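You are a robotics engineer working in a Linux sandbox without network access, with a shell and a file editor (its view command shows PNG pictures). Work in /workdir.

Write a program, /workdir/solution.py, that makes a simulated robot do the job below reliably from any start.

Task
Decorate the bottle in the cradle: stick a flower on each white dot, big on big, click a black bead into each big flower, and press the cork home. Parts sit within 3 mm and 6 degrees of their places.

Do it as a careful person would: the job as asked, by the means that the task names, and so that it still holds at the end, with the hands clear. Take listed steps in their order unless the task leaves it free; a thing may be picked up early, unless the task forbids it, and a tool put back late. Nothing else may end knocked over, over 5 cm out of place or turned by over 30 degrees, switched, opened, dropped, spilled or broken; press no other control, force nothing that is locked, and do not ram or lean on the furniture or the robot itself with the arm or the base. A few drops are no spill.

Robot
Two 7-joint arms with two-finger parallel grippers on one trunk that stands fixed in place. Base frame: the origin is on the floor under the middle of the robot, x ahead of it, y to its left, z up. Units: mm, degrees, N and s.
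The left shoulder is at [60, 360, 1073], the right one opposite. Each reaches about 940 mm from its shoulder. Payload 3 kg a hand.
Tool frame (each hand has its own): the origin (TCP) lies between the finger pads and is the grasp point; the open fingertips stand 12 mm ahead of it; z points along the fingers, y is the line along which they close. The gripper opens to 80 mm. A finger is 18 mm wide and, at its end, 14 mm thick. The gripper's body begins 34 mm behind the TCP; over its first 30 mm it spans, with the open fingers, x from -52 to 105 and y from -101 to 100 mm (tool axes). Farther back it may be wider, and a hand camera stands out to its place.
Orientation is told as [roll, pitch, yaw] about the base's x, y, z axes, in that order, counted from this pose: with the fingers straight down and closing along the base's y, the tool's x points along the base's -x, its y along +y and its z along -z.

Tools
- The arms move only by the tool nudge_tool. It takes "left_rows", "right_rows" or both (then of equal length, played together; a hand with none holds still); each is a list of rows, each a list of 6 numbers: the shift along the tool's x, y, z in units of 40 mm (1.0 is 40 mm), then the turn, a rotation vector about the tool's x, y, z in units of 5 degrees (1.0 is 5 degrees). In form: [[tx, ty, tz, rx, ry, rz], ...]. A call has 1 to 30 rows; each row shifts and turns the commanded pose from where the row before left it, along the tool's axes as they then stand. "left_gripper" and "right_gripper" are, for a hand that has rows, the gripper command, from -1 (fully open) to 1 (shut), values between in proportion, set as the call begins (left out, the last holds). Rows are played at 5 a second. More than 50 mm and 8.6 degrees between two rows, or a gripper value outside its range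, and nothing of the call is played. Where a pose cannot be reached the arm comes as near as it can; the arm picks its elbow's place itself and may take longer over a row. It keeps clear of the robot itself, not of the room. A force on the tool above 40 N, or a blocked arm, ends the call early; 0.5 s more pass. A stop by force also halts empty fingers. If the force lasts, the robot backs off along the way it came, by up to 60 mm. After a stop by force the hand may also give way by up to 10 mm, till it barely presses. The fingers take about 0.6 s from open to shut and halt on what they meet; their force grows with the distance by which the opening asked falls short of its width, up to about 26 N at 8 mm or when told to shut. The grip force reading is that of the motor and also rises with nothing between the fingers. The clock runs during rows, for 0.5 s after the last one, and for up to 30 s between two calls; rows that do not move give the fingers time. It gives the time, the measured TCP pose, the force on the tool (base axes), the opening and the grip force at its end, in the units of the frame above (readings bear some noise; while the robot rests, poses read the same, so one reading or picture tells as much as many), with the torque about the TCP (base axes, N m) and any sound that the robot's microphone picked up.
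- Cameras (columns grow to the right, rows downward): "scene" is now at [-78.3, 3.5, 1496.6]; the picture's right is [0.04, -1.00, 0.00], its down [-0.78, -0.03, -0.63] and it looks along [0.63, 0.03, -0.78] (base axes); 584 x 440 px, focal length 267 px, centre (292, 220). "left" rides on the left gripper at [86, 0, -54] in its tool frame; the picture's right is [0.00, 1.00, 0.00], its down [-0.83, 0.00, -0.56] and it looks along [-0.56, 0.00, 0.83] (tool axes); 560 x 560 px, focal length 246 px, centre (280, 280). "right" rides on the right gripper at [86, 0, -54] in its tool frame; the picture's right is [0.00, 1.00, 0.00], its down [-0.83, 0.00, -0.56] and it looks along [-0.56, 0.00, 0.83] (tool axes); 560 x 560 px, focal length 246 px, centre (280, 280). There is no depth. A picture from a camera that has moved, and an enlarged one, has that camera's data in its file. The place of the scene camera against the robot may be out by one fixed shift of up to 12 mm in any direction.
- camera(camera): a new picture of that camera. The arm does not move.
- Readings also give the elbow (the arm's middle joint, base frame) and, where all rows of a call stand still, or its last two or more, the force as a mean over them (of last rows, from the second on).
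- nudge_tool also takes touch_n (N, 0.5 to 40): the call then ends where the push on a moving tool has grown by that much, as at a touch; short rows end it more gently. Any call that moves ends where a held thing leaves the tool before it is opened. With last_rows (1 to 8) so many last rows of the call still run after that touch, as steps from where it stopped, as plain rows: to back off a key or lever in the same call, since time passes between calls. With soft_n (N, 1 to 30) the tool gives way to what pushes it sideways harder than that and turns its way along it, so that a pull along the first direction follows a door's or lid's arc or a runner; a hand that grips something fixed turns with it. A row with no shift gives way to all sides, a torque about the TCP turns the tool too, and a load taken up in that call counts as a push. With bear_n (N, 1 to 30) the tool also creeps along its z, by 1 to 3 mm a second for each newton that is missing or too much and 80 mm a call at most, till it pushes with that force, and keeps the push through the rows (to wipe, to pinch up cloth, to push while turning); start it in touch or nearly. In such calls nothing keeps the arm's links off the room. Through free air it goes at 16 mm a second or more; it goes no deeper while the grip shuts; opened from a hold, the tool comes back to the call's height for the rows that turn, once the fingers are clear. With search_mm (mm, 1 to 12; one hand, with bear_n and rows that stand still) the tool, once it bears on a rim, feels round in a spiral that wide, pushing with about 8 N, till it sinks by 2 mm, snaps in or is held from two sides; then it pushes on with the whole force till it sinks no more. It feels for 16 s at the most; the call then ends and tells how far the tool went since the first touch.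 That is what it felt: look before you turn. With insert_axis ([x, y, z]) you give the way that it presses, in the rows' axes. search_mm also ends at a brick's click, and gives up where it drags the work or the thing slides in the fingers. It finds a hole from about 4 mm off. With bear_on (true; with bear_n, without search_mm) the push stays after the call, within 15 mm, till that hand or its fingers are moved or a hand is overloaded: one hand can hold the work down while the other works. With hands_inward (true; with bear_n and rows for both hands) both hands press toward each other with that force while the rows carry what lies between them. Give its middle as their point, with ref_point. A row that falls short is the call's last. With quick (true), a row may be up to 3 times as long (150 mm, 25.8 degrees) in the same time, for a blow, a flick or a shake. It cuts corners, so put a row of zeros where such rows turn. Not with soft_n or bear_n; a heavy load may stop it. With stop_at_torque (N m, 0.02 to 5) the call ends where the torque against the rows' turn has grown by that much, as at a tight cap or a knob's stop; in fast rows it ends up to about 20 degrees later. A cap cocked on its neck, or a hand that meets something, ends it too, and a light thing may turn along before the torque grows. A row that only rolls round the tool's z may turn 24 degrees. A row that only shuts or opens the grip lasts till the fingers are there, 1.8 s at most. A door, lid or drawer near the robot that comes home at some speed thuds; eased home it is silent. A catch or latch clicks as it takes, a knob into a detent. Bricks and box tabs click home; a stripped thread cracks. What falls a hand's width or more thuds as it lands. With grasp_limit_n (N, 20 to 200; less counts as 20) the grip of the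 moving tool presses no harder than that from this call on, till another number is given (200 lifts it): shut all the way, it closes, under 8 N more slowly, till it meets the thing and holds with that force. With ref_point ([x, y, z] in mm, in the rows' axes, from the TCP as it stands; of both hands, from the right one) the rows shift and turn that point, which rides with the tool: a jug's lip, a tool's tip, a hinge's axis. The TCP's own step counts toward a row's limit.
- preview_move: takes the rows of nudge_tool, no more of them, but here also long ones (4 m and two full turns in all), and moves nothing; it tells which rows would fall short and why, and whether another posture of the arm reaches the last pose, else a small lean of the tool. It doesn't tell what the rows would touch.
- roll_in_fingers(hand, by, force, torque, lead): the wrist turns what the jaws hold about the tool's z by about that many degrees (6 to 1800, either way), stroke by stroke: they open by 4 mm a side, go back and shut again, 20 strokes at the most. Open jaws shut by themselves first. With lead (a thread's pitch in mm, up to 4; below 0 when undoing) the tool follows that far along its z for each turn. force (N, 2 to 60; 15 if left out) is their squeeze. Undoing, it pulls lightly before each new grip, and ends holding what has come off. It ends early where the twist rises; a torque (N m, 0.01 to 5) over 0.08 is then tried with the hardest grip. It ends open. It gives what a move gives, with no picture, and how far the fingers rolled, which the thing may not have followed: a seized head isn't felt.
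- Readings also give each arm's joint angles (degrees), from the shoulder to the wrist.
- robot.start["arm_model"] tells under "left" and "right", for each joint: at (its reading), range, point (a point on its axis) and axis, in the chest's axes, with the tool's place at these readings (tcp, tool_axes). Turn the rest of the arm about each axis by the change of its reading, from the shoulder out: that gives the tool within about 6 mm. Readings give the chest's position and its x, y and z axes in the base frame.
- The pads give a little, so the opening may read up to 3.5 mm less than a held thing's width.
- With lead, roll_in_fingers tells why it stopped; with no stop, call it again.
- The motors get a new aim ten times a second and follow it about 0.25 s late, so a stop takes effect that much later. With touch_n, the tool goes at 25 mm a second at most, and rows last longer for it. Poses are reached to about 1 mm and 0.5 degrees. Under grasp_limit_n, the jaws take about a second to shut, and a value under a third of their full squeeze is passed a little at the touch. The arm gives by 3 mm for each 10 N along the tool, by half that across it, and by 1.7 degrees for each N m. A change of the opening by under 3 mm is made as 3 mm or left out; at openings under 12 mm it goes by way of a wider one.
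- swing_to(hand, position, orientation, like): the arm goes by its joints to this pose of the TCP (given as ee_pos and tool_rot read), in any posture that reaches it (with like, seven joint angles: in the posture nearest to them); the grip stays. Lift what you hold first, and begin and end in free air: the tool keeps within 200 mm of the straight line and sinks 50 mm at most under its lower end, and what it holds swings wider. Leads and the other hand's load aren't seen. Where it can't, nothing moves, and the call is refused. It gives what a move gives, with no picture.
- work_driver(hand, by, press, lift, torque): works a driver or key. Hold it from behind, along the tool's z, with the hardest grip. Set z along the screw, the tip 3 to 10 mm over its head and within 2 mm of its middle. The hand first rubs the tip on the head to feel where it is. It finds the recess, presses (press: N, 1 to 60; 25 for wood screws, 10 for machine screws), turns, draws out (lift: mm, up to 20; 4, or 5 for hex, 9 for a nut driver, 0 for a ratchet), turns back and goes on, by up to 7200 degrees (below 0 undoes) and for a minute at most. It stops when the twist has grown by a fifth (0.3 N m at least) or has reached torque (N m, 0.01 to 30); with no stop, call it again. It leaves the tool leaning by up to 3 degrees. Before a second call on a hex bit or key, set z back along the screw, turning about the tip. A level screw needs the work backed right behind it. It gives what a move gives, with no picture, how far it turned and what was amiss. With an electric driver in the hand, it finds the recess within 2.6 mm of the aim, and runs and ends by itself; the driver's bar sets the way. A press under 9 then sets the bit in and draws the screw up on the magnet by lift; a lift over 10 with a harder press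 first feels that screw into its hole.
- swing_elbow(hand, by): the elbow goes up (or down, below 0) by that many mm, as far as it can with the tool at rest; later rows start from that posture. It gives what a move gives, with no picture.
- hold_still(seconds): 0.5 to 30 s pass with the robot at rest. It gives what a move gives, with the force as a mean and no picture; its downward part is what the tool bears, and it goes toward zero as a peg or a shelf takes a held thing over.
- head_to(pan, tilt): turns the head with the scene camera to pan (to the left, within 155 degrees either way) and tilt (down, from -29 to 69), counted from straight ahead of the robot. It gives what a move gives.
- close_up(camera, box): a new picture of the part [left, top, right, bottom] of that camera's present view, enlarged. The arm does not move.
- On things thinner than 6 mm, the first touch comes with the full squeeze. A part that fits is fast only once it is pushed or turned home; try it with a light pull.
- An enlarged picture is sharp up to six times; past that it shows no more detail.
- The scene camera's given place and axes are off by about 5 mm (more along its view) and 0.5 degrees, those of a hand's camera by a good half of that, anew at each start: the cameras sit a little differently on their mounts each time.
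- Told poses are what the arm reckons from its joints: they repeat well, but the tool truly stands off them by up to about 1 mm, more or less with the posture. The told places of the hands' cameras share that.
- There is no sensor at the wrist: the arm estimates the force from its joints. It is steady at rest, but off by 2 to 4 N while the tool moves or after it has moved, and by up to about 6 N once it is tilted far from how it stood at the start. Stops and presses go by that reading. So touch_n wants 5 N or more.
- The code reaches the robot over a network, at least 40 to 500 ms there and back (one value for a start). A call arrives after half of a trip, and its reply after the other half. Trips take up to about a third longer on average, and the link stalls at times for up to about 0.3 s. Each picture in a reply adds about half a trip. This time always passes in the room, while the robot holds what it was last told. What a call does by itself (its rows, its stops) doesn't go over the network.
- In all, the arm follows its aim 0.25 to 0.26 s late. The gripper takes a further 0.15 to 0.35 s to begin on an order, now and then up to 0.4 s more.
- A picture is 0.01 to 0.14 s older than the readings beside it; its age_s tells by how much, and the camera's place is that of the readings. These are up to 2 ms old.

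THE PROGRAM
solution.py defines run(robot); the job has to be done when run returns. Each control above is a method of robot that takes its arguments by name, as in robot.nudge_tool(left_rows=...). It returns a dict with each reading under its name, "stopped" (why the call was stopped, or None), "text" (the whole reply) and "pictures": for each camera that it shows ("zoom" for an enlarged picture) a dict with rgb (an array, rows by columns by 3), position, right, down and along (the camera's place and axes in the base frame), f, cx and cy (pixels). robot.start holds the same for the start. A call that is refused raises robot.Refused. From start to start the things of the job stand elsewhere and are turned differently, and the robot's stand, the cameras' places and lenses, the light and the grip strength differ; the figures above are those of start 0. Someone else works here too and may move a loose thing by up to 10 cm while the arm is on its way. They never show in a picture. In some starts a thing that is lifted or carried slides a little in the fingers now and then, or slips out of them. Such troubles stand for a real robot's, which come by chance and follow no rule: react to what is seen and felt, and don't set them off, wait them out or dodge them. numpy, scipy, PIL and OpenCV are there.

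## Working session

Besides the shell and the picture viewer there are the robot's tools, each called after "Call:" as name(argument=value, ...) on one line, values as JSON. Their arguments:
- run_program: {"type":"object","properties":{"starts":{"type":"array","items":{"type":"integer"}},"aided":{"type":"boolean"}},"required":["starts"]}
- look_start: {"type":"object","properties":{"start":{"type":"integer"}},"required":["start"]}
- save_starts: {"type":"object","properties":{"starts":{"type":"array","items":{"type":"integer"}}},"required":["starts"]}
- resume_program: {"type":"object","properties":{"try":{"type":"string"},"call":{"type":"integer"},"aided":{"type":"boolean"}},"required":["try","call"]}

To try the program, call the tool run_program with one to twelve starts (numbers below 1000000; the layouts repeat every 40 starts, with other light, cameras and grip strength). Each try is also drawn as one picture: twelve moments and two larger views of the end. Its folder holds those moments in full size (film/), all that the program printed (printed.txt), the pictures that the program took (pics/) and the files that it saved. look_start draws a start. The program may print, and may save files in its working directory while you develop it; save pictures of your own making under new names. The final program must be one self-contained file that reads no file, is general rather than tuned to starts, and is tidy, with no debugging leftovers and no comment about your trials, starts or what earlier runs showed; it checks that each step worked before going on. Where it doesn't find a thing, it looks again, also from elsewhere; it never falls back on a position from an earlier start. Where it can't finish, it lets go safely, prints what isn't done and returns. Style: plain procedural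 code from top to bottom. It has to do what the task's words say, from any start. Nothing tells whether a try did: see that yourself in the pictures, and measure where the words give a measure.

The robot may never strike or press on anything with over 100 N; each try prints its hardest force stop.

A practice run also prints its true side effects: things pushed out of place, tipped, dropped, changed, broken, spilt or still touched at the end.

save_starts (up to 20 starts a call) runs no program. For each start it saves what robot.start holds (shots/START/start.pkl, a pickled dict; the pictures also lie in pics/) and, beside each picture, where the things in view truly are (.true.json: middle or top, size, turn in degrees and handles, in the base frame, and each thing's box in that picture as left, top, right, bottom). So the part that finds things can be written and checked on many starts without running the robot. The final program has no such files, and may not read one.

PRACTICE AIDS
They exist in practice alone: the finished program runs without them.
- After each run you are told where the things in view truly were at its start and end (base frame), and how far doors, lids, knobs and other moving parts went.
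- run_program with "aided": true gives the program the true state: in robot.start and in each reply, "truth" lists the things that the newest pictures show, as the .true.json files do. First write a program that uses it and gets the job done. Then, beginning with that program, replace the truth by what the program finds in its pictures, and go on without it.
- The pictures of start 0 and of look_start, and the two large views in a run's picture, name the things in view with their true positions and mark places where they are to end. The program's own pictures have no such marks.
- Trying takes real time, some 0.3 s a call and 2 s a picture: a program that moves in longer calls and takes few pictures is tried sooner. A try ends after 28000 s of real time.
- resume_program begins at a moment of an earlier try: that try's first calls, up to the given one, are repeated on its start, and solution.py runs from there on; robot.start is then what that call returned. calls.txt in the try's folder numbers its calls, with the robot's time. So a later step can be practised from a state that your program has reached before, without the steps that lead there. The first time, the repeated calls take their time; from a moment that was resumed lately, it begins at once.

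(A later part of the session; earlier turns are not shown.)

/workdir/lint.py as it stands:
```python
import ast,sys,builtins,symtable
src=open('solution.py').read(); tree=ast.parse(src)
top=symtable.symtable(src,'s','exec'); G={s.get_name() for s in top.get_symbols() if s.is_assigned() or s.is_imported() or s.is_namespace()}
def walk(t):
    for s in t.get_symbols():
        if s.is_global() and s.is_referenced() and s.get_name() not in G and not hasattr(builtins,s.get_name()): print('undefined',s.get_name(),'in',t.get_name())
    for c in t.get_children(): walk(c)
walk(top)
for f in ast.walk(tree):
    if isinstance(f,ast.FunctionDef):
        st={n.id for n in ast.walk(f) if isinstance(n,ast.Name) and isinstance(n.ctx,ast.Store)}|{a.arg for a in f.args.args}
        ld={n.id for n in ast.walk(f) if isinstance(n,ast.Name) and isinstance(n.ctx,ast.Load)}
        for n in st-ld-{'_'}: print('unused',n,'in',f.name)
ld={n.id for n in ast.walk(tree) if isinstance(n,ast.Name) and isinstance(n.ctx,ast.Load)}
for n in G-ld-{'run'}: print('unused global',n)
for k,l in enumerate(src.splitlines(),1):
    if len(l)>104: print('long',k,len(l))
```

```bash
cd /workdir; cat src/h_plan.py; cat dev/ex26.py; cat mk.sh mkfinal.sh
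```

```text
# ---------------------------------------------------------------- planning

def in_hand(part, pose):
    """A part of the room in the frame of the tool."""
    axes = axes_of(pose)
    return dict(part, centre=(part["centre"] - pose[:3]) @ axes, axes=axes.T @ part["axes"])


def in_room(held, pose):
    axes = axes_of(pose)
    return dict(held, centre=pose[:3] + axes @ held["centre"], axes=axes @ held["axes"])


def width_of(held):
    return np.ptp(points_of(held)[:, 1])


def shortfall(kind, centres, axes):
    """How far short of its seat a held part must stay to keep the fingertips off the work."""
    corners = block([-PAD_HALF_WIDTH, PAD_HALF_WIDTH], [0], [FINGERTIP, -6], 0)[:, :3]
    ahead = (centres * axes).sum(-1) - (axes @ corners.T).min(-1)
    return np.maximum(0, ahead - SHOULDER[kind] + 0.7)


def wound(poses):
    """The poses at each winding of the wrist, and for each the row that it came from."""
    poses = np.c_[poses[:, :5], (poses[:, 5] + 180) % 360 - 180]
    every = np.vstack([poses + [0, 0, 0, 0, 0, turns * 360] for turns in (0, -1, 1)])
    keep = np.abs(every[:, 5]) < 275
    return every[keep], np.tile(np.arange(len(poses)), 3)[keep]


def pose_costs(hand, poses, openings, columns):
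    """What speaks against each pose: nearness of obstacles, strain, and the way there."""
    costs = np.full(len(poses), np.inf)
    for opening in np.unique(openings):
        rows = np.flatnonzero(np.broadcast_to(openings, len(poses)) == opening)
        rows = rows[clearance(poses[rows], opening, columns) > 0.2]
        if len(rows):
            gaps = clearance(shifted(poses[rows], 4 * UP), opening, columns)
            costs[rows] = 3 * np.exp(-gaps / 2)
    free = np.isfinite(costs)
    if free.any():
        costs[free] += strain(hand, poses[free]) + effort(hand, poses[free]) / 4
    return costs


def grips(hand, part, to_fit):
    """Poses in which the fingers would hold the part, with an opening and a cost for each.

    A grip `to_fit` has to be square to the part and to leave its lower end free.
    """
    kind, axis = part["kind"], part["axes"][:, 2]
    across = part["axes"][:, 0] if abs(axis[2]) > 0.98 else np.cross(UP, axis)
    first = np.degrees(np.arctan2(across[1], across[0])) - 90
    rolls = (0, -10, 10, -20, 20, -30, 30) if kind == "cork" else (0,)
    angles = np.array([[0, 0, 0, roll, pitch, first + yaw] for roll in rolls
                       for pitch in range(-35, 51, 5) for yaw in range(0, 360, 9)])
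    skew = np.degrees(np.arcsin(np.abs(axes_of(angles)[:, :, 1] @ axis).clip(0, 1)))
    keep = skew < (10 if to_fit else 91 if kind == "bead" else 35)
    angles, skew = angles[keep], skew[keep]
    axes = axes_of(angles)
    spans = np.einsum("pi,ni->np", points_of(part) - part["centre"], axes[:, :, 1])
    widths = np.ptp(spans, axis=1)
    openings = np.ceil(widths / 2) * 2 + 5
    middles = part["centre"] + axes[:, :, 1] * (spans.max(1) + spans.min(1))[:, None] / 2
    forward = unit(np.cross(axes[:, :, 1], UP))
    columns = [column for column in obstacles(part)
               if gap_beside(to_bench(part["centre"]), column) < 60]
    tips = np.array([np.vstack([fingertips(opening), fingertips(width - 1)])[:, :3]
                     for opening, width in zip(openings, widths)]) @ axes.transpose(0, 2, 1)
    lying = np.einsum("nij,i->nj", axes, axis)
    patch = block(*[size * np.array([-1, 0, 1]) for size in CONTACT[kind]], [0], 0)[:, :2]
    patch = (patch[:, :1] * lying[:, None, ::2]
             + patch[:, 1:] * unit(lying[:, None, 2::-2] * [1, -1] + 1e-9))
    best, poses = np.full(len(angles), np.inf), angles.copy()
    for offset in np.arange(-7.5, 8, 1.5):
        places = middles - axes[:, :, 2] * (2 if kind == "cork" else 5) + forward * offset
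        points = to_bench(places[:, None] + tips)
        least = (ground_under(points, columns, 1.2) + 0.7 - points[..., 2]).max(1).clip(0)
        for lift in (0, 0.7, 1.5, 2.5):
            lifted = places + np.outer(least + lift, UP)
            centres = np.einsum("nij,ni->nj", axes, part["centre"] - lifted)
            touches = centres[:, None, ::2] + patch
            margins = np.minimum(PAD_HALF_WIDTH - np.abs(touches[..., 0]), FINGERTIP - touches[..., 1])
            hold = np.clip(margins / 3 + 0.5, 0, 1).mean(1)
            short = shortfall(kind, centres, lying) * to_fit
            costs = 6 * (1 - hold) + 0.02 * np.abs(centres[:, 0]) + 0.6 * short + 0.05 * lift
            costs[(hold < 0.4) | (short > MAY_STOP_SHORT[kind] - 0.05)] = np.inf
            poses[costs < best, :3] = lifted[costs < best]
            best = np.minimum(best, costs)
    best += np.minimum(skew, 25) / 6 + np.abs(angles[:, 3]) / 15 + np.abs(angles[:, 4]) / 60
    if FAMILY[kind] == "flower":
        best += 1.5 * (widths - widths.min()) / (0.045 * widths.min())
    poses, rows = wound(poses[np.isfinite(best)])
    best, openings = best[np.isfinite(best)][rows], openings[np.isfinite(best)][rows]
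    for side, pose in state["tried"]:
        apart = np.abs(poses - pose)
        best += (side == hand) * (0.7 + 1.5 * (apart[:, 4] < 8) + 1.5 * (apart.max(1) < 25))
    return poses, openings, best + pose_costs(hand, poses, openings, obstacles(part))


def poses_about(centre, axis, point, pointing):
    """Poses, all round an axis of the room, that lay a point and a line of the tool on it."""
    first = Rotation.align_vectors([axis], [pointing])[0].as_matrix()
    axes = turn(np.outer(np.arange(0, 360, 6), axis)) @ first
    poses = np.c_[centre - axes @ point, angles_of(axes)]
    return wound(poses[(np.abs(poses[:, 3]) < 45) & (np.abs(poses[:, 4]) < 83)])[0]


def lookouts(poses, outward):
    """For each seated pose, one close by from which the camera sees the held part and its seat."""
    aside = np.cross(axes_of(poses)[:, :, 1], UP) * (22 + 0.4 * (poses[:, 4:5] - 30).clip(0))
    shifts = 22 * outward + (aside if outward[2] > 0.5 else 10 * outward + 6 * UP)
    return np.c_[poses[:, :3] + shifts, poses[:, 3:]]


def seatings(hand, held, seat, but=None, slack=0.8):
    """Poses in which the held part would sit in its seat, with a cost for each."""
    kind, pointing = held["kind"], unit(held["axes"][:, 2] * [1, 0, 1])
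    short = shortfall(kind, held["centre"], pointing)
    outward = seat["axes"][:, 2]
    place = seat["centre"] + outward * (SHOULDER[kind] + short)
    poses = poses_about(place, outward, held["centre"], pointing)
    costs = pose_costs(hand, shifted(poses, slack * outward), width_of(held) + 4, obstacles(but))
    free = np.isfinite(costs)
    if free.any():
        costs[free] += strain(hand, lookouts(poses[free], outward))
    return poses, costs + np.abs(poses[:, 3]) / 15


def free_spot(hand, but):
    """A spot on the board with room for a part and for the hand that is to take it up again."""
    columns = [column for column in obstacles(but) if column not in (TABLE, BOARD, SHEET)]
    spots = block(np.arange(-180, 281, 20), np.arange(-100, 41, 20), [BOARD_TOP], 0)[:, :3]
    spots[:, 2] = ground_under(spots, GROUND)
    room = np.min([gap_beside(spots, column) for column in columns], 0)
    room = np.minimum(room, 25 + np.abs(gap_beside(spots, SHEET)))
    spots = from_bench(spots)
    x, y, _ = (spots - SHOULDERS[hand]).T
    regrips = np.c_[spots + 13 * UP, 0 * x, 0 * x - 10, np.degrees(np.arctan2(y, x))]
    cramped = clearance(regrips, 17, columns) < 5
    used = sum(np.linalg.norm(spots - pose[:3], axis=1) < 40 for _, pose in state["tried"])
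    reaches = {side: np.linalg.norm(spots - SHOULDERS[side], axis=1) for side in HANDS}
    unhandy = np.abs(reaches[hand] - 680) / 2 + (np.maximum(*reaches.values()) - 780).clip(0)
    return spots[np.argmax(6 * room.clip(max=50) - unhandy - 150 * cramped - 40 * used)]


def layings(hand, held, but=None):
    """Poses that would lay the held part on a free spot of the board, ready for a better grip."""
    spot = free_spot(hand, but)
    poses = np.array([pose_with(spot, held["centre"], 0, pitch, yaw)
                      for pitch in range(-35, 51, 5) for yaw in range(-260, 261, 20)])
    bottoms = carried(poses, points_of(held))[..., 2].min(1)
    lowest = np.minimum(bottoms, carried(poses, fingertips(30)[:, :3])[..., 2].min(1))
    poses[:, 2] += spot[2] + 0.8 - lowest
    axes = axes_of(poses) @ held["axes"][:, 2]
    tilts = angle_between(axes, UP)
    if FAMILY[held["kind"]] == "flower":
        costs = np.where(tilts < 35, tilts / 15, 6 + np.abs(tilts - 88) / 8)
    else:
        way = -state["bench"]["axes"][:, 0] if held["kind"] == "cork" else SHOULDERS[hand] - spot
        costs = np.abs(tilts - 90) / 10 + angle_between(axes * [1, 1, 0] + 1e-9, way * [1, 1, 0]) / 40
    costs += (bottoms - lowest) / 3
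    rows = cheapest(costs, 150)
    return poses[rows], costs[rows] + pose_costs(hand, poses[rows], width_of(held) + 8, obstacles(but))


def touchings(hand, point, direction, columns):
    """Poses in which the shut fingertips would bear on a point, best first, each with its tip."""
    found = []
    for lean in (0, -15, 15, -30, 30, -40, 45, 60, 75, -60, -75):
        pointing = turn([0, lean, 0]) @ UP
        tip = np.array([PAD_HALF_WIDTH * np.sign(lean), 0, FINGERTIP])
        poses = poses_about(point - direction, direction, tip, pointing)
        if len(poses):
            costs = pose_costs(hand, poses, 0, columns) + abs(lean) / 30 + np.abs(poses[:, 3]) / 15
            costs += 0.8 * (lean > 20) * abs(direction[2])
            found += [(cost, pose, tip) for cost, pose in zip(costs, poses)]
    return [found[k][1:] for k in cheapest([way[0] for way in found], 15)]


def plans(part, seat):
    """Ways to pick a part up, best first: to fit it in a seat or, with none, to lay it down anew."""
    found = []
    for hand in seat["hands"] if seat else state["hands"]:
        poses, openings, costs = grips(hand, part, seat is not None)
        onward = {}
        for k in cheapest(costs, 300):
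            if len(found) > 5 and costs[k] > sorted(plan["cost"] for plan in found)[5]:
                break
            held = in_hand(part, poses[k])
            lean = round(np.degrees(np.arctan2(*held["axes"][::2, 2])) / 5)
            if lean not in onward:
                ends = seatings(hand, held, seat, part) if seat else layings(hand, held, part)
                onward[lean] = ends[1].min(initial=np.inf)
            if np.isfinite(onward[lean]):
                found.append({"hand": hand, "pose": poses[k], "opening": openings[k],
                              "cost": costs[k] + onward[lean]})
    return sorted(found, key=lambda plan: plan["cost"])


import random
def jolt():
    along=state['bench']['axes'][:,0]
    d=(state['bottle']['centre']-HOME[0])@along
    hand,way,point=('right',-along,from_bench([END_STOP[1]+2,0,-8])) if d>-3 else ('left',along,from_bench([MOUTH-2,0,6]))
    make_room_for(hand)
    for pose,_ in touchings(hand,point,way,obstacles()):
        back=shifted(pose,-24*way)
        if travel(hand,shifted(back,15*UP),0,[back,shifted(pose,8*way)]):
            move(hand,[back],step=8); go(hand,[shifted(pose,9*way)],step=40); go(hand,[back],step=10); rise(hand,50); return hand
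    raise Trouble('no jolt')
HOME=[]
VARS=[(2.5,0.7),(4,0.7),(5.2,0.7),(4,1.7),(5.2,1.7),(2.5,1.7)]
def run(robot):
    spy(robot); quiet()
    state.clear()
    state.update({"robot": robot, "loose": [], "passed over": [], "seats": [], "snapped": False})
    for hand in HANDS:
        state[hand] = {"pose": np.zeros(6), "mount": np.zeros(9), "held": None}
    note(robot.start); prepare(); HOME.append(state['bottle']['centre'].copy())
    S=state['seats']=state['seats'][3:5]
    real_hold=robot.hold_still; T=[0]
    def hold(seconds):
        r=real_hold(seconds=seconds)
        if seconds==3:
            robot.camera(camera=state['busy']); T[0]=true_near('small',state[state['busy']]['pose'][:3])['tilt']
        return r
    robot.hold_still=hold
    w=random.SystemRandom().randrange(6)
    for n in range(7):
        off,inw=VARS[(n+w)%6]; txt={}
        for k,seat in enumerate(S):
            globals()['PLACE_IN']=inw
            for t in range(3):
                state.update({"tried": [], "snapped": False, "last seen": None,'now':seat})
                ok=attempt(set_flower,seat); free_hands()
                if not ok or shoulder_twist(state["busy"]) > 100: attempt(park,state['busy'])
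                attempt(check_work)
                if ok and seat['part']: break
            if not seat['part']: continue
            l0=seat['lie'].copy(); info={}
            def step(hand,seat):
                part,inward=seat['part'],inward_of(seat); point=top_of(part)+off*inward
                d=press(hand,point,-UP,20,3,part,0*inward)
                info.update(d=d,hand=hand,pitch=state[hand]['pose'][4]); return d is not None
            if n or k:
                attempt(with_either_hand,step,seat); free_hands(); attempt(check_work)
            if seat['part']: txt[k]=('%s off %.1f in %.1f %s%d depth %.1f tilt %d put %s press %s'%('BF'[k],off,inw,info.get('hand','-')[0],info.get('pitch',0),info.get('d') or 0,T[0],l0.round(1),(seat['lie']-l0).round(1)),seat['lie'].copy())
            else: say('%s off %.1f in %.1f LOST'%('BF'[k],off,inw))
        b=state['bottle']['centre'].copy()
        attempt(jolt); attempt(check_work)
        for k in txt:
            say('R '+txt[k][0]+' jolt %.0f %s'%((state['bottle']['centre']-b)@state['bench']['axes'][:,0],(S[k]['lie']-txt[k][1]).round(1)))
        if not any(s['part'] for s in S): break
#!/bin/bash
cd /workdir; cat src/[a-j]_*.py dev/tools.py dev/$1.py > solution.py; python3 -m pyflakes solution.py 2>/dev/null; python3 -m py_compile solution.py
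#!/bin/bash
cd /workdir; cat src/[a-j]_*.py | grep -v '# DEV$' | python3 -c "
import sys; print(sys.stdin.read().rstrip())" > solution.py; python3 lint.py; python3 -m py_compile solution.py; grep -n "DEV\|say(\|log(\|dump(\|truth\|WHY" solution.py | grep -v "np.log("; wc solution.py
```

```bash
cd /workdir; cp -r src src_v10; ./mkfinal.sh; cp solution.py final_v2.py
```

```text
 2003 11358 90477 solution.py
```

Call:
run_program(starts=[59,60,61,62,63,64,65,66,67,79])

```text
start 59: the program ran to its end; ended at 998 s after 658 calls; force stops 0; side effects: none; picture: runs/056_start59/film.png
truly, at the start (base frame, mm): big resin flower middle [617.0, -89.0, 775.0], turned -25.0 degrees; big resin flower middle [487.0, -32.0, 773.0], turned 42.0 degrees; big resin flower middle [654.0, -265.0, 773.0], turned -13.0 degrees; small resin flower middle [681.0, -47.0, 774.0], turned -157.0 degrees; small resin flower middle [478.0, -138.0, 764.0], turned -139.0 degrees; centre bead middle [447.0, -122.0, 766.0], turned -106.0 degrees; bottle cork middle [373.0, 199.0, 785.0], turned -134.0 degrees; stem-painted bottle middle [525.0, 41.0, 791.0], turned 45.0 degrees; flower project board middle [523.0, 0.0, 776.0], turned -45.0 degrees; test card middle [502.0, 304.0, 760.0], turned -40.0 degrees; money plant middle [825.0, 39.0, 842.0], turned -45.0 degrees; banding wheel plate middle [749.0, 269.0, 809.0], turned to -0.0 degrees (shut 0.0, open 180.0); fan vanes middle [680.0, 439.0, 959.0], turned to 0.0 degrees (shut 0.0, open 180.0); banding wheel middle [749.0, 269.0, 777.0], turned -45.0 degrees; plant jar middle [805.0, 39.0, 804.0], turned -45.0 degrees; fan speed dial middle [686.0, 429.0, 807.0], turned to 0.0 degrees (shut 0.0, open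 120.0)
truly, at the end (base frame, mm): big resin flower middle [544.0, 53.0, 817.0], turned -90.0 degrees; big resin flower middle [504.0, 32.0, 817.0], turned 42.0 degrees; big resin flower middle [545.0, 9.0, 817.0], turned 12.0 degrees; small resin flower middle [590.0, -13.0, 817.0], turned -15.0 degrees; small resin flower middle [580.0, 23.0, 817.0], turned -156.0 degrees; small resin flower middle [558.0, -30.0, 817.0], turned 125.0 degrees; centre bead middle [545.0, 9.0, 825.0], turned -168.0 degrees; centre bead middle [504.0, 32.0, 825.0], turned 164.0 degrees; centre bead middle [544.0, 53.0, 825.0], turned 112.0 degrees; bottle cork middle [455.0, 111.0, 791.0], turned -135.0 degrees; rubber stamp middle [360.0, 644.0, 856.0], turned -35.0 degrees; ink pad lid middle [278.0, 731.0, 835.0], turned to -0.0 degrees (shut 0.0, open 150.0); fan vanes middle [680.0, 439.0, 959.0], turned to 0.0 degrees (shut 0.0, open 180.0); ink pad middle [278.0, 731.0, 826.0], turned -45.0 degrees; fan middle [653.0, 484.0, 909.0], turned 31.0 degrees; test card middle [502.0, 304.0, 760.0], turned -40.0 degrees
truly, parts that move: banding wheel plate turns from 0 (shut) to 180 (open) degrees: -0 at the start, -0 to -0 on the way, -0 at the end; fan vanes turns from 0 (shut) to 180 (open) degrees: 0 at the start, 0 to 0 on the way, 0 at the end; fan speed dial turns from 0 (shut) to 120 (open) degrees: 0 at the start, 0 to 0 on the way, 0 at the end; ink pad lid turns from 0 (shut) to 150 (open) degrees: -0 at the start, -0 to -0 on the way, -0 at the end
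Done: every part is in its place.

start 60: the program ran to its end; ended at 1264 s after 684 calls; force stops 0; side effects: none; picture: runs/056_start60/film.png
truly, at the start (base frame, mm): big resin flower middle [764.0, -202.0, 775.0], turned -169.0 degrees; big resin flower middle [745.0, -93.0, 773.0], turned -152.0 degrees; big resin flower middle [586.0, -149.0, 773.0], turned 36.0 degrees; small resin flower middle [672.0, -245.0, 775.0], turned 179.0 degrees; small resin flower middle [699.0, -162.0, 775.0], turned 99.0 degrees; small resin flower middle [794.0, -327.0, 764.0], turned 117.0 degrees; centre bead middle [457.0, -134.0, 766.0], turned -121.0 degrees; bottle cork middle [409.0, 163.0, 785.0], turned -135.0 degrees; fan vanes middle [716.0, 403.0, 959.0], turned to 0.0 degrees (shut 0.0, open 180.0); banding wheel plate middle [785.0, 233.0, 809.0], turned to -0.0 degrees (shut 0.0, open 180.0); fan middle [689.0, 448.0, 909.0], turned 31.0 degrees; fan speed dial middle [721.0, 393.0, 807.0], turned to 0.0 degrees (shut 0.0, open 120.0); banding wheel middle [785.0, 233.0, 777.0], turned -45.0 degrees; test card middle [537.0, 269.0, 760.0], turned -40.0 degrees; money plant middle [860.0, 3.0, 842.0], turned -45.0 degrees; stem-painted bottle middle [560.0, 5.0, 791.0], turned 45.0 degrees
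truly, at the end (base frame, mm): big resin flower middle [582.0, -29.0, 817.0], turned -174.0 degrees; big resin flower middle [581.0, 15.0, 817.0], turned -150.0 degrees; big resin flower middle [540.0, -5.0, 817.0], turned 72.0 degrees; small resin flower middle [595.0, -65.0, 817.0], turned -179.0 degrees; small resin flower middle [619.0, -14.0, 817.0], turned 133.0 degrees; small resin flower middle [626.0, -51.0, 817.0], turned -97.0 degrees; centre bead middle [581.0, 15.0, 825.0], turned 88.0 degrees; centre bead middle [540.0, -5.0, 825.0], turned -157.0 degrees; centre bead middle [582.0, -29.0, 825.0], turned -106.0 degrees; bottle cork middle [492.0, 74.0, 791.0], turned -135.0 degrees; rubber stamp middle [396.0, 608.0, 856.0], turned -35.0 degrees; ink pad lid middle [314.0, 695.0, 835.0], turned to -0.0 degrees (shut 0.0, open 150.0); ink pad middle [314.0, 696.0, 826.0], turned -45.0 degrees; fan vanes middle [716.0, 403.0, 959.0], turned to 0.0 degrees (shut 0.0, open 180.0)
truly, parts that move: fan vanes turns from 0 (shut) to 180 (open) degrees: 0 at the start, 0 to 0 on the way, 0 at the end; banding wheel plate turns from 0 (shut) to 180 (open) degrees: -0 at the start, -0 to -0 on the way, -0 at the end; fan speed dial turns from 0 (shut) to 120 (open) degrees: 0 at the start, 0 to 0 on the way, 0 at the end; ink pad lid turns from 0 (shut) to 150 (open) degrees: -0 at the start, -0 to -0 on the way, -0 at the end
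the hole of the flower is not where it was
Done: every part is in its place.

start 61: the program ran to its end; ended at 934 s after 621 calls; force stops 0; side effects: none; picture: runs/056_start61/film.png
truly, at the start (base frame, mm): big resin flower middle [779.0, -248.0, 764.0], turned -108.0 degrees; big resin flower middle [467.0, -14.0, 773.0], turned 139.0 degrees; big resin flower middle [678.0, -262.0, 773.0], turned 74.0 degrees; small resin flower middle [576.0, -213.0, 773.0], turned 82.0 degrees; small resin flower middle [480.0, -100.0, 773.0], turned 100.0 degrees; small resin flower middle [630.0, -132.0, 775.0], turned -122.0 degrees; centre bead middle [530.0, -154.0, 775.0], turned 41.0 degrees; centre bead middle [382.0, 12.0, 775.0], turned 29.0 degrees; bottle cork middle [373.0, 199.0, 785.0], turned -135.0 degrees; fan vanes middle [680.0, 439.0, 959.0], turned to 0.0 degrees (shut 0.0, open 180.0); banding wheel plate middle [750.0, 269.0, 809.0], turned to -0.0 degrees (shut 0.0, open 180.0); banding wheel middle [750.0, 269.0, 777.0], turned -45.0 degrees; fan middle [653.0, 484.0, 909.0], turned 31.0 degrees; fan speed dial middle [686.0, 429.0, 807.0], turned to 0.0 degrees (shut 0.0, open 120.0); money plant middle [825.0, 38.0, 842.0], turned -45.0 degrees; test card middle [502.0, 304.0, 760.0], turned -40.0 degrees
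truly, at the end (base frame, mm): big resin flower middle [547.0, 7.0, 817.0], turned -108.0 degrees; big resin flower middle [505.0, 31.0, 817.0], turned 138.0 degrees; big resin flower middle [546.0, 52.0, 818.0], turned 102.0 degrees; small resin flower middle [592.0, -14.0, 817.0], turned 84.0 degrees; small resin flower middle [582.0, 23.0, 817.0], turned 95.0 degrees; small resin flower middle [560.0, -31.0, 817.0], turned -120.0 degrees; centre bead middle [505.0, 31.0, 825.0], turned -142.0 degrees; centre bead middle [547.0, 7.0, 825.0], turned -113.0 degrees; centre bead middle [546.0, 52.0, 825.0], turned 40.0 degrees; bottle cork middle [457.0, 110.0, 791.0], turned -135.0 degrees; rubber stamp middle [361.0, 643.0, 856.0], turned -35.0 degrees; ink pad lid middle [278.0, 731.0, 835.0], turned to -0.0 degrees (shut 0.0, open 150.0); fan vanes middle [680.0, 439.0, 959.0], turned to 0.0 degrees (shut 0.0, open 180.0); ink pad middle [279.0, 731.0, 826.0], turned -45.0 degrees; fan middle [653.0, 484.0, 909.0], turned 31.0 degrees; test card middle [502.0, 304.0, 760.0], turned -40.0 degrees
truly, parts that move: fan vanes turns from 0 (shut) to 180 (open) degrees: 0 at the start, 0 to 0 on the way, 0 at the end; banding wheel plate turns from 0 (shut) to 180 (open) degrees: -0 at the start, -0 to -0 on the way, -0 at the end; fan speed dial turns from 0 (shut) to 120 (open) degrees: 0 at the start, 0 to 0 on the way, 0 at the end; ink pad lid turns from 0 (shut) to 150 (open) degrees: -0 at the start, -0 to -0 on the way, -0 at the end
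Done: every part is in its place.

start 62: the program ran to its end; ended at 1074 s after 719 calls; force stops 0; side effects: none; picture: runs/056_start62/film.png
truly, at the start (base frame, mm): big resin flower middle [622.0, -165.0, 773.0], turned -72.0 degrees; big resin flower middle [679.0, -197.0, 774.0], turned 66.0 degrees; big resin flower middle [773.0, -34.0, 773.0], turned -122.0 degrees; small resin flower middle [762.0, -260.0, 764.0], turned 111.0 degrees; small resin flower middle [392.0, 13.0, 764.0], turned 78.0 degrees; small resin flower middle [822.0, -118.0, 773.0], turned 41.0 degrees; centre bead middle [401.0, 116.0, 775.0], turned 99.0 degrees; centre bead middle [427.0, 45.0, 775.0], turned 26.0 degrees; centre bead middle [579.0, -118.0, 775.0], turned -53.0 degrees; bottle cork middle [408.0, 234.0, 785.0], turned -134.0 degrees; fan vanes middle [715.0, 474.0, 959.0], turned to 0.0 degrees (shut 0.0, open 180.0); test card middle [537.0, 340.0, 760.0], turned -40.0 degrees; banding wheel plate middle [785.0, 304.0, 809.0], turned to -0.0 degrees (shut 0.0, open 180.0); fan middle [688.0, 519.0, 909.0], turned 31.0 degrees; stem-painted bottle middle [560.0, 76.0, 791.0], turned 45.0 degrees; fan speed dial middle [721.0, 464.0, 807.0], turned to 0.0 degrees (shut 0.0, open 120.0)
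truly, at the end (base frame, mm): big resin flower middle [538.0, 67.0, 818.0], turned -72.0 degrees; big resin flower middle [581.0, 43.0, 817.0], turned 77.0 degrees; big resin flower middle [579.0, 89.0, 817.0], turned -119.0 degrees; small resin flower middle [626.0, 21.0, 817.0], turned 51.0 degrees; small resin flower middle [617.0, 58.0, 817.0], turned 60.0 degrees; small resin flower middle [595.0, 6.0, 817.0], turned 108.0 degrees; centre bead middle [538.0, 67.0, 825.0], turned -89.0 degrees; centre bead middle [579.0, 89.0, 825.0], turned 45.0 degrees; centre bead middle [581.0, 43.0, 825.0], turned -69.0 degrees; bottle cork middle [491.0, 145.0, 791.0], turned -135.0 degrees; rubber stamp middle [396.0, 679.0, 856.0], turned -35.0 degrees; ink pad lid middle [313.0, 766.0, 835.0], turned to -0.0 degrees (shut 0.0, open 150.0); ink pad middle [314.0, 767.0, 826.0], turned -45.0 degrees; fan vanes middle [715.0, 474.0, 959.0], turned to 0.0 degrees (shut 0.0, open 180.0); test card middle [537.0, 340.0, 760.0], turned -40.0 degrees
truly, parts that move: fan vanes turns from 0 (shut) to 180 (open) degrees: 0 at the start, 0 to 0 on the way, 0 at the end; banding wheel plate turns from 0 (shut) to 180 (open) degrees: -0 at the start, -0 to -0 on the way, -0 at the end; fan speed dial turns from 0 (shut) to 120 (open) degrees: 0 at the start, 0 to 0 on the way, 0 at the end; ink pad lid turns from 0 (shut) to 150 (open) degrees: -0 at the start, -0 to -0 on the way, -0 at the end
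Done: every part is in its place.

start 63: the program ran to its end; ended at 1097 s after 641 calls; force stops 0; side effects: none; picture: runs/056_start63/film.png
truly, at the start (base frame, mm): big resin flower middle [409.0, -98.0, 773.0], turned -121.0 degrees; big resin flower middle [445.0, -217.0, 775.0], turned 167.0 degrees; big resin flower middle [405.0, -25.0, 773.0], turned 43.0 degrees; small resin flower middle [484.0, -174.0, 775.0], turned 113.0 degrees; small resin flower middle [611.0, -204.0, 773.0], turned -79.0 degrees; small resin flower middle [518.0, -81.0, 773.0], turned 81.0 degrees; centre bead middle [455.0, -9.0, 775.0], turned -49.0 degrees; centre bead middle [404.0, 80.0, 775.0], turned 40.0 degrees; centre bead middle [592.0, 192.0, 775.0], turned 49.0 degrees; bottle cork middle [554.0, 276.0, 785.0], turned -180.0 degrees; stem-painted bottle middle [550.0, 57.0, 791.0], turned 0.0 degrees; test card middle [720.0, 260.0, 760.0], turned -85.0 degrees; flower project board middle [520.0, 30.0, 776.0], turned -90.0 degrees; money plant middle [761.0, -156.0, 842.0], turned -90.0 degrees; fan vanes middle [941.0, 229.0, 959.0], turned to 0.0 degrees (shut 0.0, open 180.0); banding wheel plate middle [870.0, 60.0, 809.0], turned to -0.0 degrees (shut 0.0, open 180.0)
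truly, at the end (base frame, mm): big resin flower middle [573.0, 46.0, 817.0], turned -119.0 degrees; big resin flower middle [542.0, 13.0, 817.0], turned 149.0 degrees; big resin flower middle [528.0, 60.0, 818.0], turned 42.0 degrees; small resin flower middle [524.0, -21.0, 817.0], turned 114.0 degrees; small resin flower middle [557.0, -33.0, 817.0], turned -68.0 degrees; small resin flower middle [577.0, -1.0, 817.0], turned 107.0 degrees; centre bead middle [542.0, 13.0, 825.0], turned 133.0 degrees; centre bead middle [528.0, 60.0, 825.0], turned 119.0 degrees; centre bead middle [573.0, 46.0, 825.0], turned 38.0 degrees; bottle cork middle [550.0, 149.0, 791.0], turned 180.0 degrees
truly, parts that move: fan vanes turns from 0 (shut) to 180 (open) degrees: 0 at the start, 0 to 0 on the way, 0 at the end; banding wheel plate turns from 0 (shut) to 180 (open) degrees: -0 at the start, -0 to -0 on the way, -0 at the end; fan speed dial turns from 0 (shut) to 120 (open) degrees: 0 at the start, 0 to 0 on the way, 0 at the end
Done: every part is in its place.

start 64: the program ran to its end; ended at 264 s after 147 calls; force stops 0; side effects: none; picture: runs/056_start64/film.png
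truly, at the start (base frame, mm): big resin flower middle [633.0, -155.0, 764.0], turned -21.0 degrees; big resin flower middle [583.0, 41.0, 774.0], turned -173.0 degrees; big resin flower middle [759.0, -91.0, 773.0], turned 60.0 degrees; small resin flower middle [587.0, 136.0, 773.0], turned -96.0 degrees; small resin flower middle [695.0, 75.0, 773.0], turned -150.0 degrees; small resin flower middle [712.0, -203.0, 764.0], turned 95.0 degrees; centre bead middle [562.0, 222.0, 775.0], turned -149.0 degrees; centre bead middle [710.0, 387.0, 775.0], turned -125.0 degrees; centre bead middle [543.0, 230.0, 768.0], turned 129.0 degrees; bottle cork middle [704.0, 426.0, 785.0], turned -180.0 degrees; stem-painted bottle middle [700.0, 207.0, 791.0], turned 0.0 degrees; flower project board middle [670.0, 180.0, 776.0], turned -90.0 degrees
truly, at the end (base frame, mm): big resin flower middle [633.0, -155.0, 764.0], turned -21.0 degrees; big resin flower middle [583.0, 41.0, 774.0], turned -173.0 degrees; big resin flower middle [759.0, -91.0, 773.0], turned 60.0 degrees; small resin flower middle [587.0, 136.0, 773.0], turned -96.0 degrees; small resin flower middle [695.0, 75.0, 773.0], turned -150.0 degrees; small resin flower middle [712.0, -203.0, 764.0], turned 95.0 degrees; centre bead middle [561.0, 219.0, 775.0], turned -99.0 degrees; centre bead middle [711.0, 384.0, 775.0], turned -74.0 degrees; centre bead middle [543.0, 230.0, 768.0], turned 129.0 degrees; bottle cork middle [704.0, 426.0, 785.0], turned -179.0 degrees
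truly, parts that move: banding wheel plate turns from 0 (shut) to 180 (open) degrees: -0 at the start, -0 to -0 on the way, -0 at the end
the dot is not where it was
the dot is not where it was
Not done: nothing was put on the bottle.

start 65: the program ran to its end; ended at 1012 s after 653 calls; force stops 0; side effects: none; picture: runs/056_start65/film.png
truly, at the start (base frame, mm): big resin flower middle [533.0, -193.0, 769.0], turned 30.0 degrees; big resin flower middle [835.0, -321.0, 764.0], turned 171.0 degrees; big resin flower middle [703.0, -311.0, 773.0], turned -125.0 degrees; small resin flower middle [576.0, -162.0, 773.0], turned 160.0 degrees; small resin flower middle [611.0, -220.0, 773.0], turned 149.0 degrees; small resin flower middle [821.0, -184.0, 774.0], turned 54.0 degrees; centre bead middle [328.0, 1.0, 768.0], turned -111.0 degrees; centre bead middle [503.0, 157.0, 775.0], turned -97.0 degrees; centre bead middle [449.0, 50.0, 775.0], turned -39.0 degrees; bottle cork middle [444.0, 128.0, 785.0], turned -134.0 degrees; stem-painted bottle middle [596.0, -30.0, 791.0], turned 45.0 degrees; test card middle [573.0, 234.0, 760.0], turned -40.0 degrees; fan vanes middle [751.0, 368.0, 959.0], turned to 0.0 degrees (shut 0.0, open 180.0); flower project board middle [594.0, -70.0, 776.0], turned -45.0 degrees; banding wheel plate middle [820.0, 198.0, 809.0], turned to -0.0 degrees (shut 0.0, open 180.0)
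truly, at the end (base frame, mm): big resin flower middle [576.0, -38.0, 817.0], turned 1.0 degrees; big resin flower middle [617.0, -62.0, 817.0], turned -169.0 degrees; big resin flower middle [614.0, -18.0, 818.0], turned -126.0 degrees; small resin flower middle [650.0, -48.0, 817.0], turned 161.0 degrees; small resin flower middle [629.0, -100.0, 817.0], turned 162.0 degrees; small resin flower middle [661.0, -84.0, 817.0], turned 49.0 degrees; centre bead middle [576.0, -38.0, 825.0], turned -28.0 degrees; centre bead middle [617.0, -62.0, 825.0], turned -129.0 degrees; centre bead middle [614.0, -18.0, 825.0], turned -136.0 degrees; bottle cork middle [526.0, 40.0, 791.0], turned -135.0 degrees; rubber stamp middle [431.0, 573.0, 856.0], turned -35.0 degrees; ink pad lid middle [349.0, 660.0, 835.0], turned to -0.0 degrees (shut 0.0, open 150.0); ink pad middle [349.0, 661.0, 826.0], turned -45.0 degrees
truly, parts that move: fan vanes turns from 0 (shut) to 180 (open) degrees: 0 at the start, 0 to 0 on the way, 0 at the end; banding wheel plate turns from 0 (shut) to 180 (open) degrees: -0 at the start, -0 to -0 on the way, -0 at the end; ink pad lid turns from 0 (shut) to 150 (open) degrees: -0 at the start, -0 to -0 on the way, -0 at the end; fan speed dial turns from 0 (shut) to 120 (open) degrees: 0 at the start, 0 to 0 on the way, 0 at the end
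Done: every part is in its place.

start 66: the program ran to its end; ended at 976 s after 673 calls; force stops 0; side effects: none; picture: runs/056_start66/film.png
truly, at the start (base frame, mm): big resin flower middle [752.0, -344.0, 774.0], turned 125.0 degrees; big resin flower middle [605.0, -195.0, 773.0], turned -40.0 degrees; big resin flower middle [832.0, -161.0, 773.0], turned 176.0 degrees; small resin flower middle [496.0, -129.0, 773.0], turned -153.0 degrees; small resin flower middle [706.0, -309.0, 773.0], turned -61.0 degrees; small resin flower middle [721.0, -185.0, 774.0], turned 96.0 degrees; centre bead middle [462.0, 145.0, 775.0], turned -133.0 degrees; centre bead middle [647.0, 22.0, 775.0], turned 102.0 degrees; centre bead middle [720.0, -230.0, 776.0], turned 75.0 degrees; bottle cork middle [479.0, 93.0, 785.0], turned -134.0 degrees; test card middle [608.0, 198.0, 760.0], turned -40.0 degrees; stem-painted bottle middle [631.0, -65.0, 791.0], turned 45.0 degrees; flower project board middle [629.0, -106.0, 776.0], turned -45.0 degrees; fan vanes middle [786.0, 333.0, 959.0], turned to 0.0 degrees (shut 0.0, open 180.0); banding wheel plate middle [856.0, 163.0, 809.0], turned to -0.0 degrees (shut 0.0, open 180.0); fan middle [759.0, 378.0, 909.0], turned 31.0 degrees
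truly, at the end (base frame, mm): big resin flower middle [653.0, -98.0, 817.0], turned -132.0 degrees; big resin flower middle [611.0, -75.0, 817.0], turned -42.0 degrees; big resin flower middle [652.0, -53.0, 817.0], turned 175.0 degrees; small resin flower middle [666.0, -135.0, 817.0], turned 162.0 degrees; small resin flower middle [697.0, -119.0, 817.0], turned -24.0 degrees; small resin flower middle [687.0, -83.0, 817.0], turned 113.0 degrees; centre bead middle [611.0, -75.0, 825.0], turned -123.0 degrees; centre bead middle [652.0, -53.0, 825.0], turned 127.0 degrees; centre bead middle [653.0, -98.0, 825.0], turned -114.0 degrees; bottle cork middle [563.0, 5.0, 791.0], turned -135.0 degrees; rubber stamp middle [466.0, 538.0, 856.0], turned -35.0 degrees; ink pad lid middle [384.0, 625.0, 835.0], turned to -0.0 degrees (shut 0.0, open 150.0); ink pad middle [384.0, 625.0, 826.0], turned -45.0 degrees
truly, parts that move: fan vanes turns from 0 (shut) to 180 (open) degrees: 0 at the start, 0 to 0 on the way, 0 at the end; banding wheel plate turns from 0 (shut) to 180 (open) degrees: -0 at the start, -0 to -0 on the way, -0 at the end; ink pad lid turns from 0 (shut) to 150 (open) degrees: -0 at the start, -0 to -0 on the way, -0 at the end; fan speed dial turns from 0 (shut) to 120 (open) degrees: 0 at the start, 0 to 0 on the way, 0 at the end
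Done: every part is in its place.

start 67: the program ran to its end; ended at 1035 s after 690 calls; force stops 0; side effects: none; picture: runs/056_start67/film.png
truly, at the start (base frame, mm): big resin flower middle [563.0, 22.0, 773.0], turned 52.0 degrees; big resin flower middle [680.0, -334.0, 769.0], turned 98.0 degrees; big resin flower middle [589.0, -167.0, 774.0], turned -121.0 degrees; small resin flower middle [591.0, -305.0, 773.0], turned -47.0 degrees; small resin flower middle [725.0, -160.0, 775.0], turned -139.0 degrees; small resin flower middle [534.0, -286.0, 764.0], turned 105.0 degrees; centre bead middle [643.0, 184.0, 775.0], turned -34.0 degrees; centre bead middle [600.0, 57.0, 775.0], turned -89.0 degrees; centre bead middle [600.0, -95.0, 775.0], turned -51.0 degrees; bottle cork middle [704.0, 226.0, 785.0], turned -180.0 degrees; stem-painted bottle middle [700.0, 7.0, 791.0], turned 0.0 degrees; flower project board middle [670.0, -20.0, 776.0], turned -90.0 degrees; money plant middle [911.0, -206.0, 842.0], turned -90.0 degrees; plant jar middle [896.0, -193.0, 804.0], turned -90.0 degrees; test card middle [870.0, 210.0, 760.0], turned -85.0 degrees
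truly, at the end (base frame, mm): big resin flower middle [679.0, 15.0, 817.0], turned 54.0 degrees; big resin flower middle [693.0, -30.0, 817.0], turned 95.0 degrees; big resin flower middle [723.0, 1.0, 818.0], turned -47.0 degrees; small resin flower middle [674.0, -65.0, 817.0], turned -48.0 degrees; small resin flower middle [727.0, -46.0, 817.0], turned -138.0 degrees; small resin flower middle [708.0, -78.0, 817.0], turned 102.0 degrees; centre bead middle [679.0, 15.0, 825.0], turned 156.0 degrees; centre bead middle [723.0, 1.0, 825.0], turned 95.0 degrees; centre bead middle [693.0, -30.0, 825.0], turned -139.0 degrees; bottle cork middle [700.0, 105.0, 791.0], turned -180.0 degrees
truly, parts that move: banding wheel plate turns from 0 (shut) to 180 (open) degrees: -0 at the start, -0 to -0 on the way, -0 at the end; fan vanes turns from 0 (shut) to 180 (open) degrees: 0 at the start, 0 to 0 on the way, 0 at the end; fan speed dial turns from 0 (shut) to 120 (open) degrees: 0 at the start, 0 to 0 on the way, 0 at the end
Done: every part is in its place.

start 79: the program ran to its end; ended at 967 s after 674 calls; force stops 0; side effects: none; picture: runs/056_start79/film.png
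truly, at the start (base frame, mm): big resin flower middle [651.0, -57.0, 773.0], turned -110.0 degrees; big resin flower middle [715.0, -176.0, 773.0], turned -173.0 degrees; big resin flower middle [646.0, -130.0, 772.0], turned 74.0 degrees; small resin flower middle [815.0, -261.0, 775.0], turned -79.0 degrees; small resin flower middle [699.0, -115.0, 773.0], turned 67.0 degrees; small resin flower middle [691.0, -297.0, 774.0], turned 145.0 degrees; centre bead middle [761.0, 135.0, 775.0], turned -132.0 degrees; centre bead middle [707.0, -55.0, 775.0], turned -142.0 degrees; centre bead middle [719.0, 171.0, 775.0], turned 151.0 degrees; bottle cork middle [804.0, 126.0, 785.0], turned -180.0 degrees; flower project board middle [770.0, -120.0, 776.0], turned -90.0 degrees; stem-painted bottle middle [800.0, -93.0, 791.0], turned 0.0 degrees
truly, at the end (base frame, mm): big resin flower middle [825.0, -98.0, 817.0], turned 102.0 degrees; big resin flower middle [780.0, -84.0, 817.0], turned 126.0 degrees; big resin flower middle [793.0, -130.0, 817.0], turned -12.0 degrees; small resin flower middle [828.0, -145.0, 817.0], turned -12.0 degrees; small resin flower middle [776.0, -165.0, 817.0], turned 83.0 degrees; small resin flower middle [811.0, -177.0, 818.0], turned -108.0 degrees; centre bead middle [793.0, -130.0, 825.0], turned 121.0 degrees; centre bead middle [825.0, -98.0, 825.0], turned -170.0 degrees; centre bead middle [780.0, -84.0, 825.0], turned -126.0 degrees; bottle cork middle [802.0, 5.0, 791.0], turned 0.0 degrees
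truly, parts that move: banding wheel plate turns from 0 (shut) to 180 (open) degrees: -0 at the start, -0 to -0 on the way, -0 at the end; fan vanes turns from 0 (shut) to 180 (open) degrees: 0 at the start, 0 to 0 on the way, 0 at the end; fan speed dial turns from 0 (shut) to 120 (open) degrees: 0 at the start, 0 to 0 on the way, 0 at the end
Done: every part is in its place.
```

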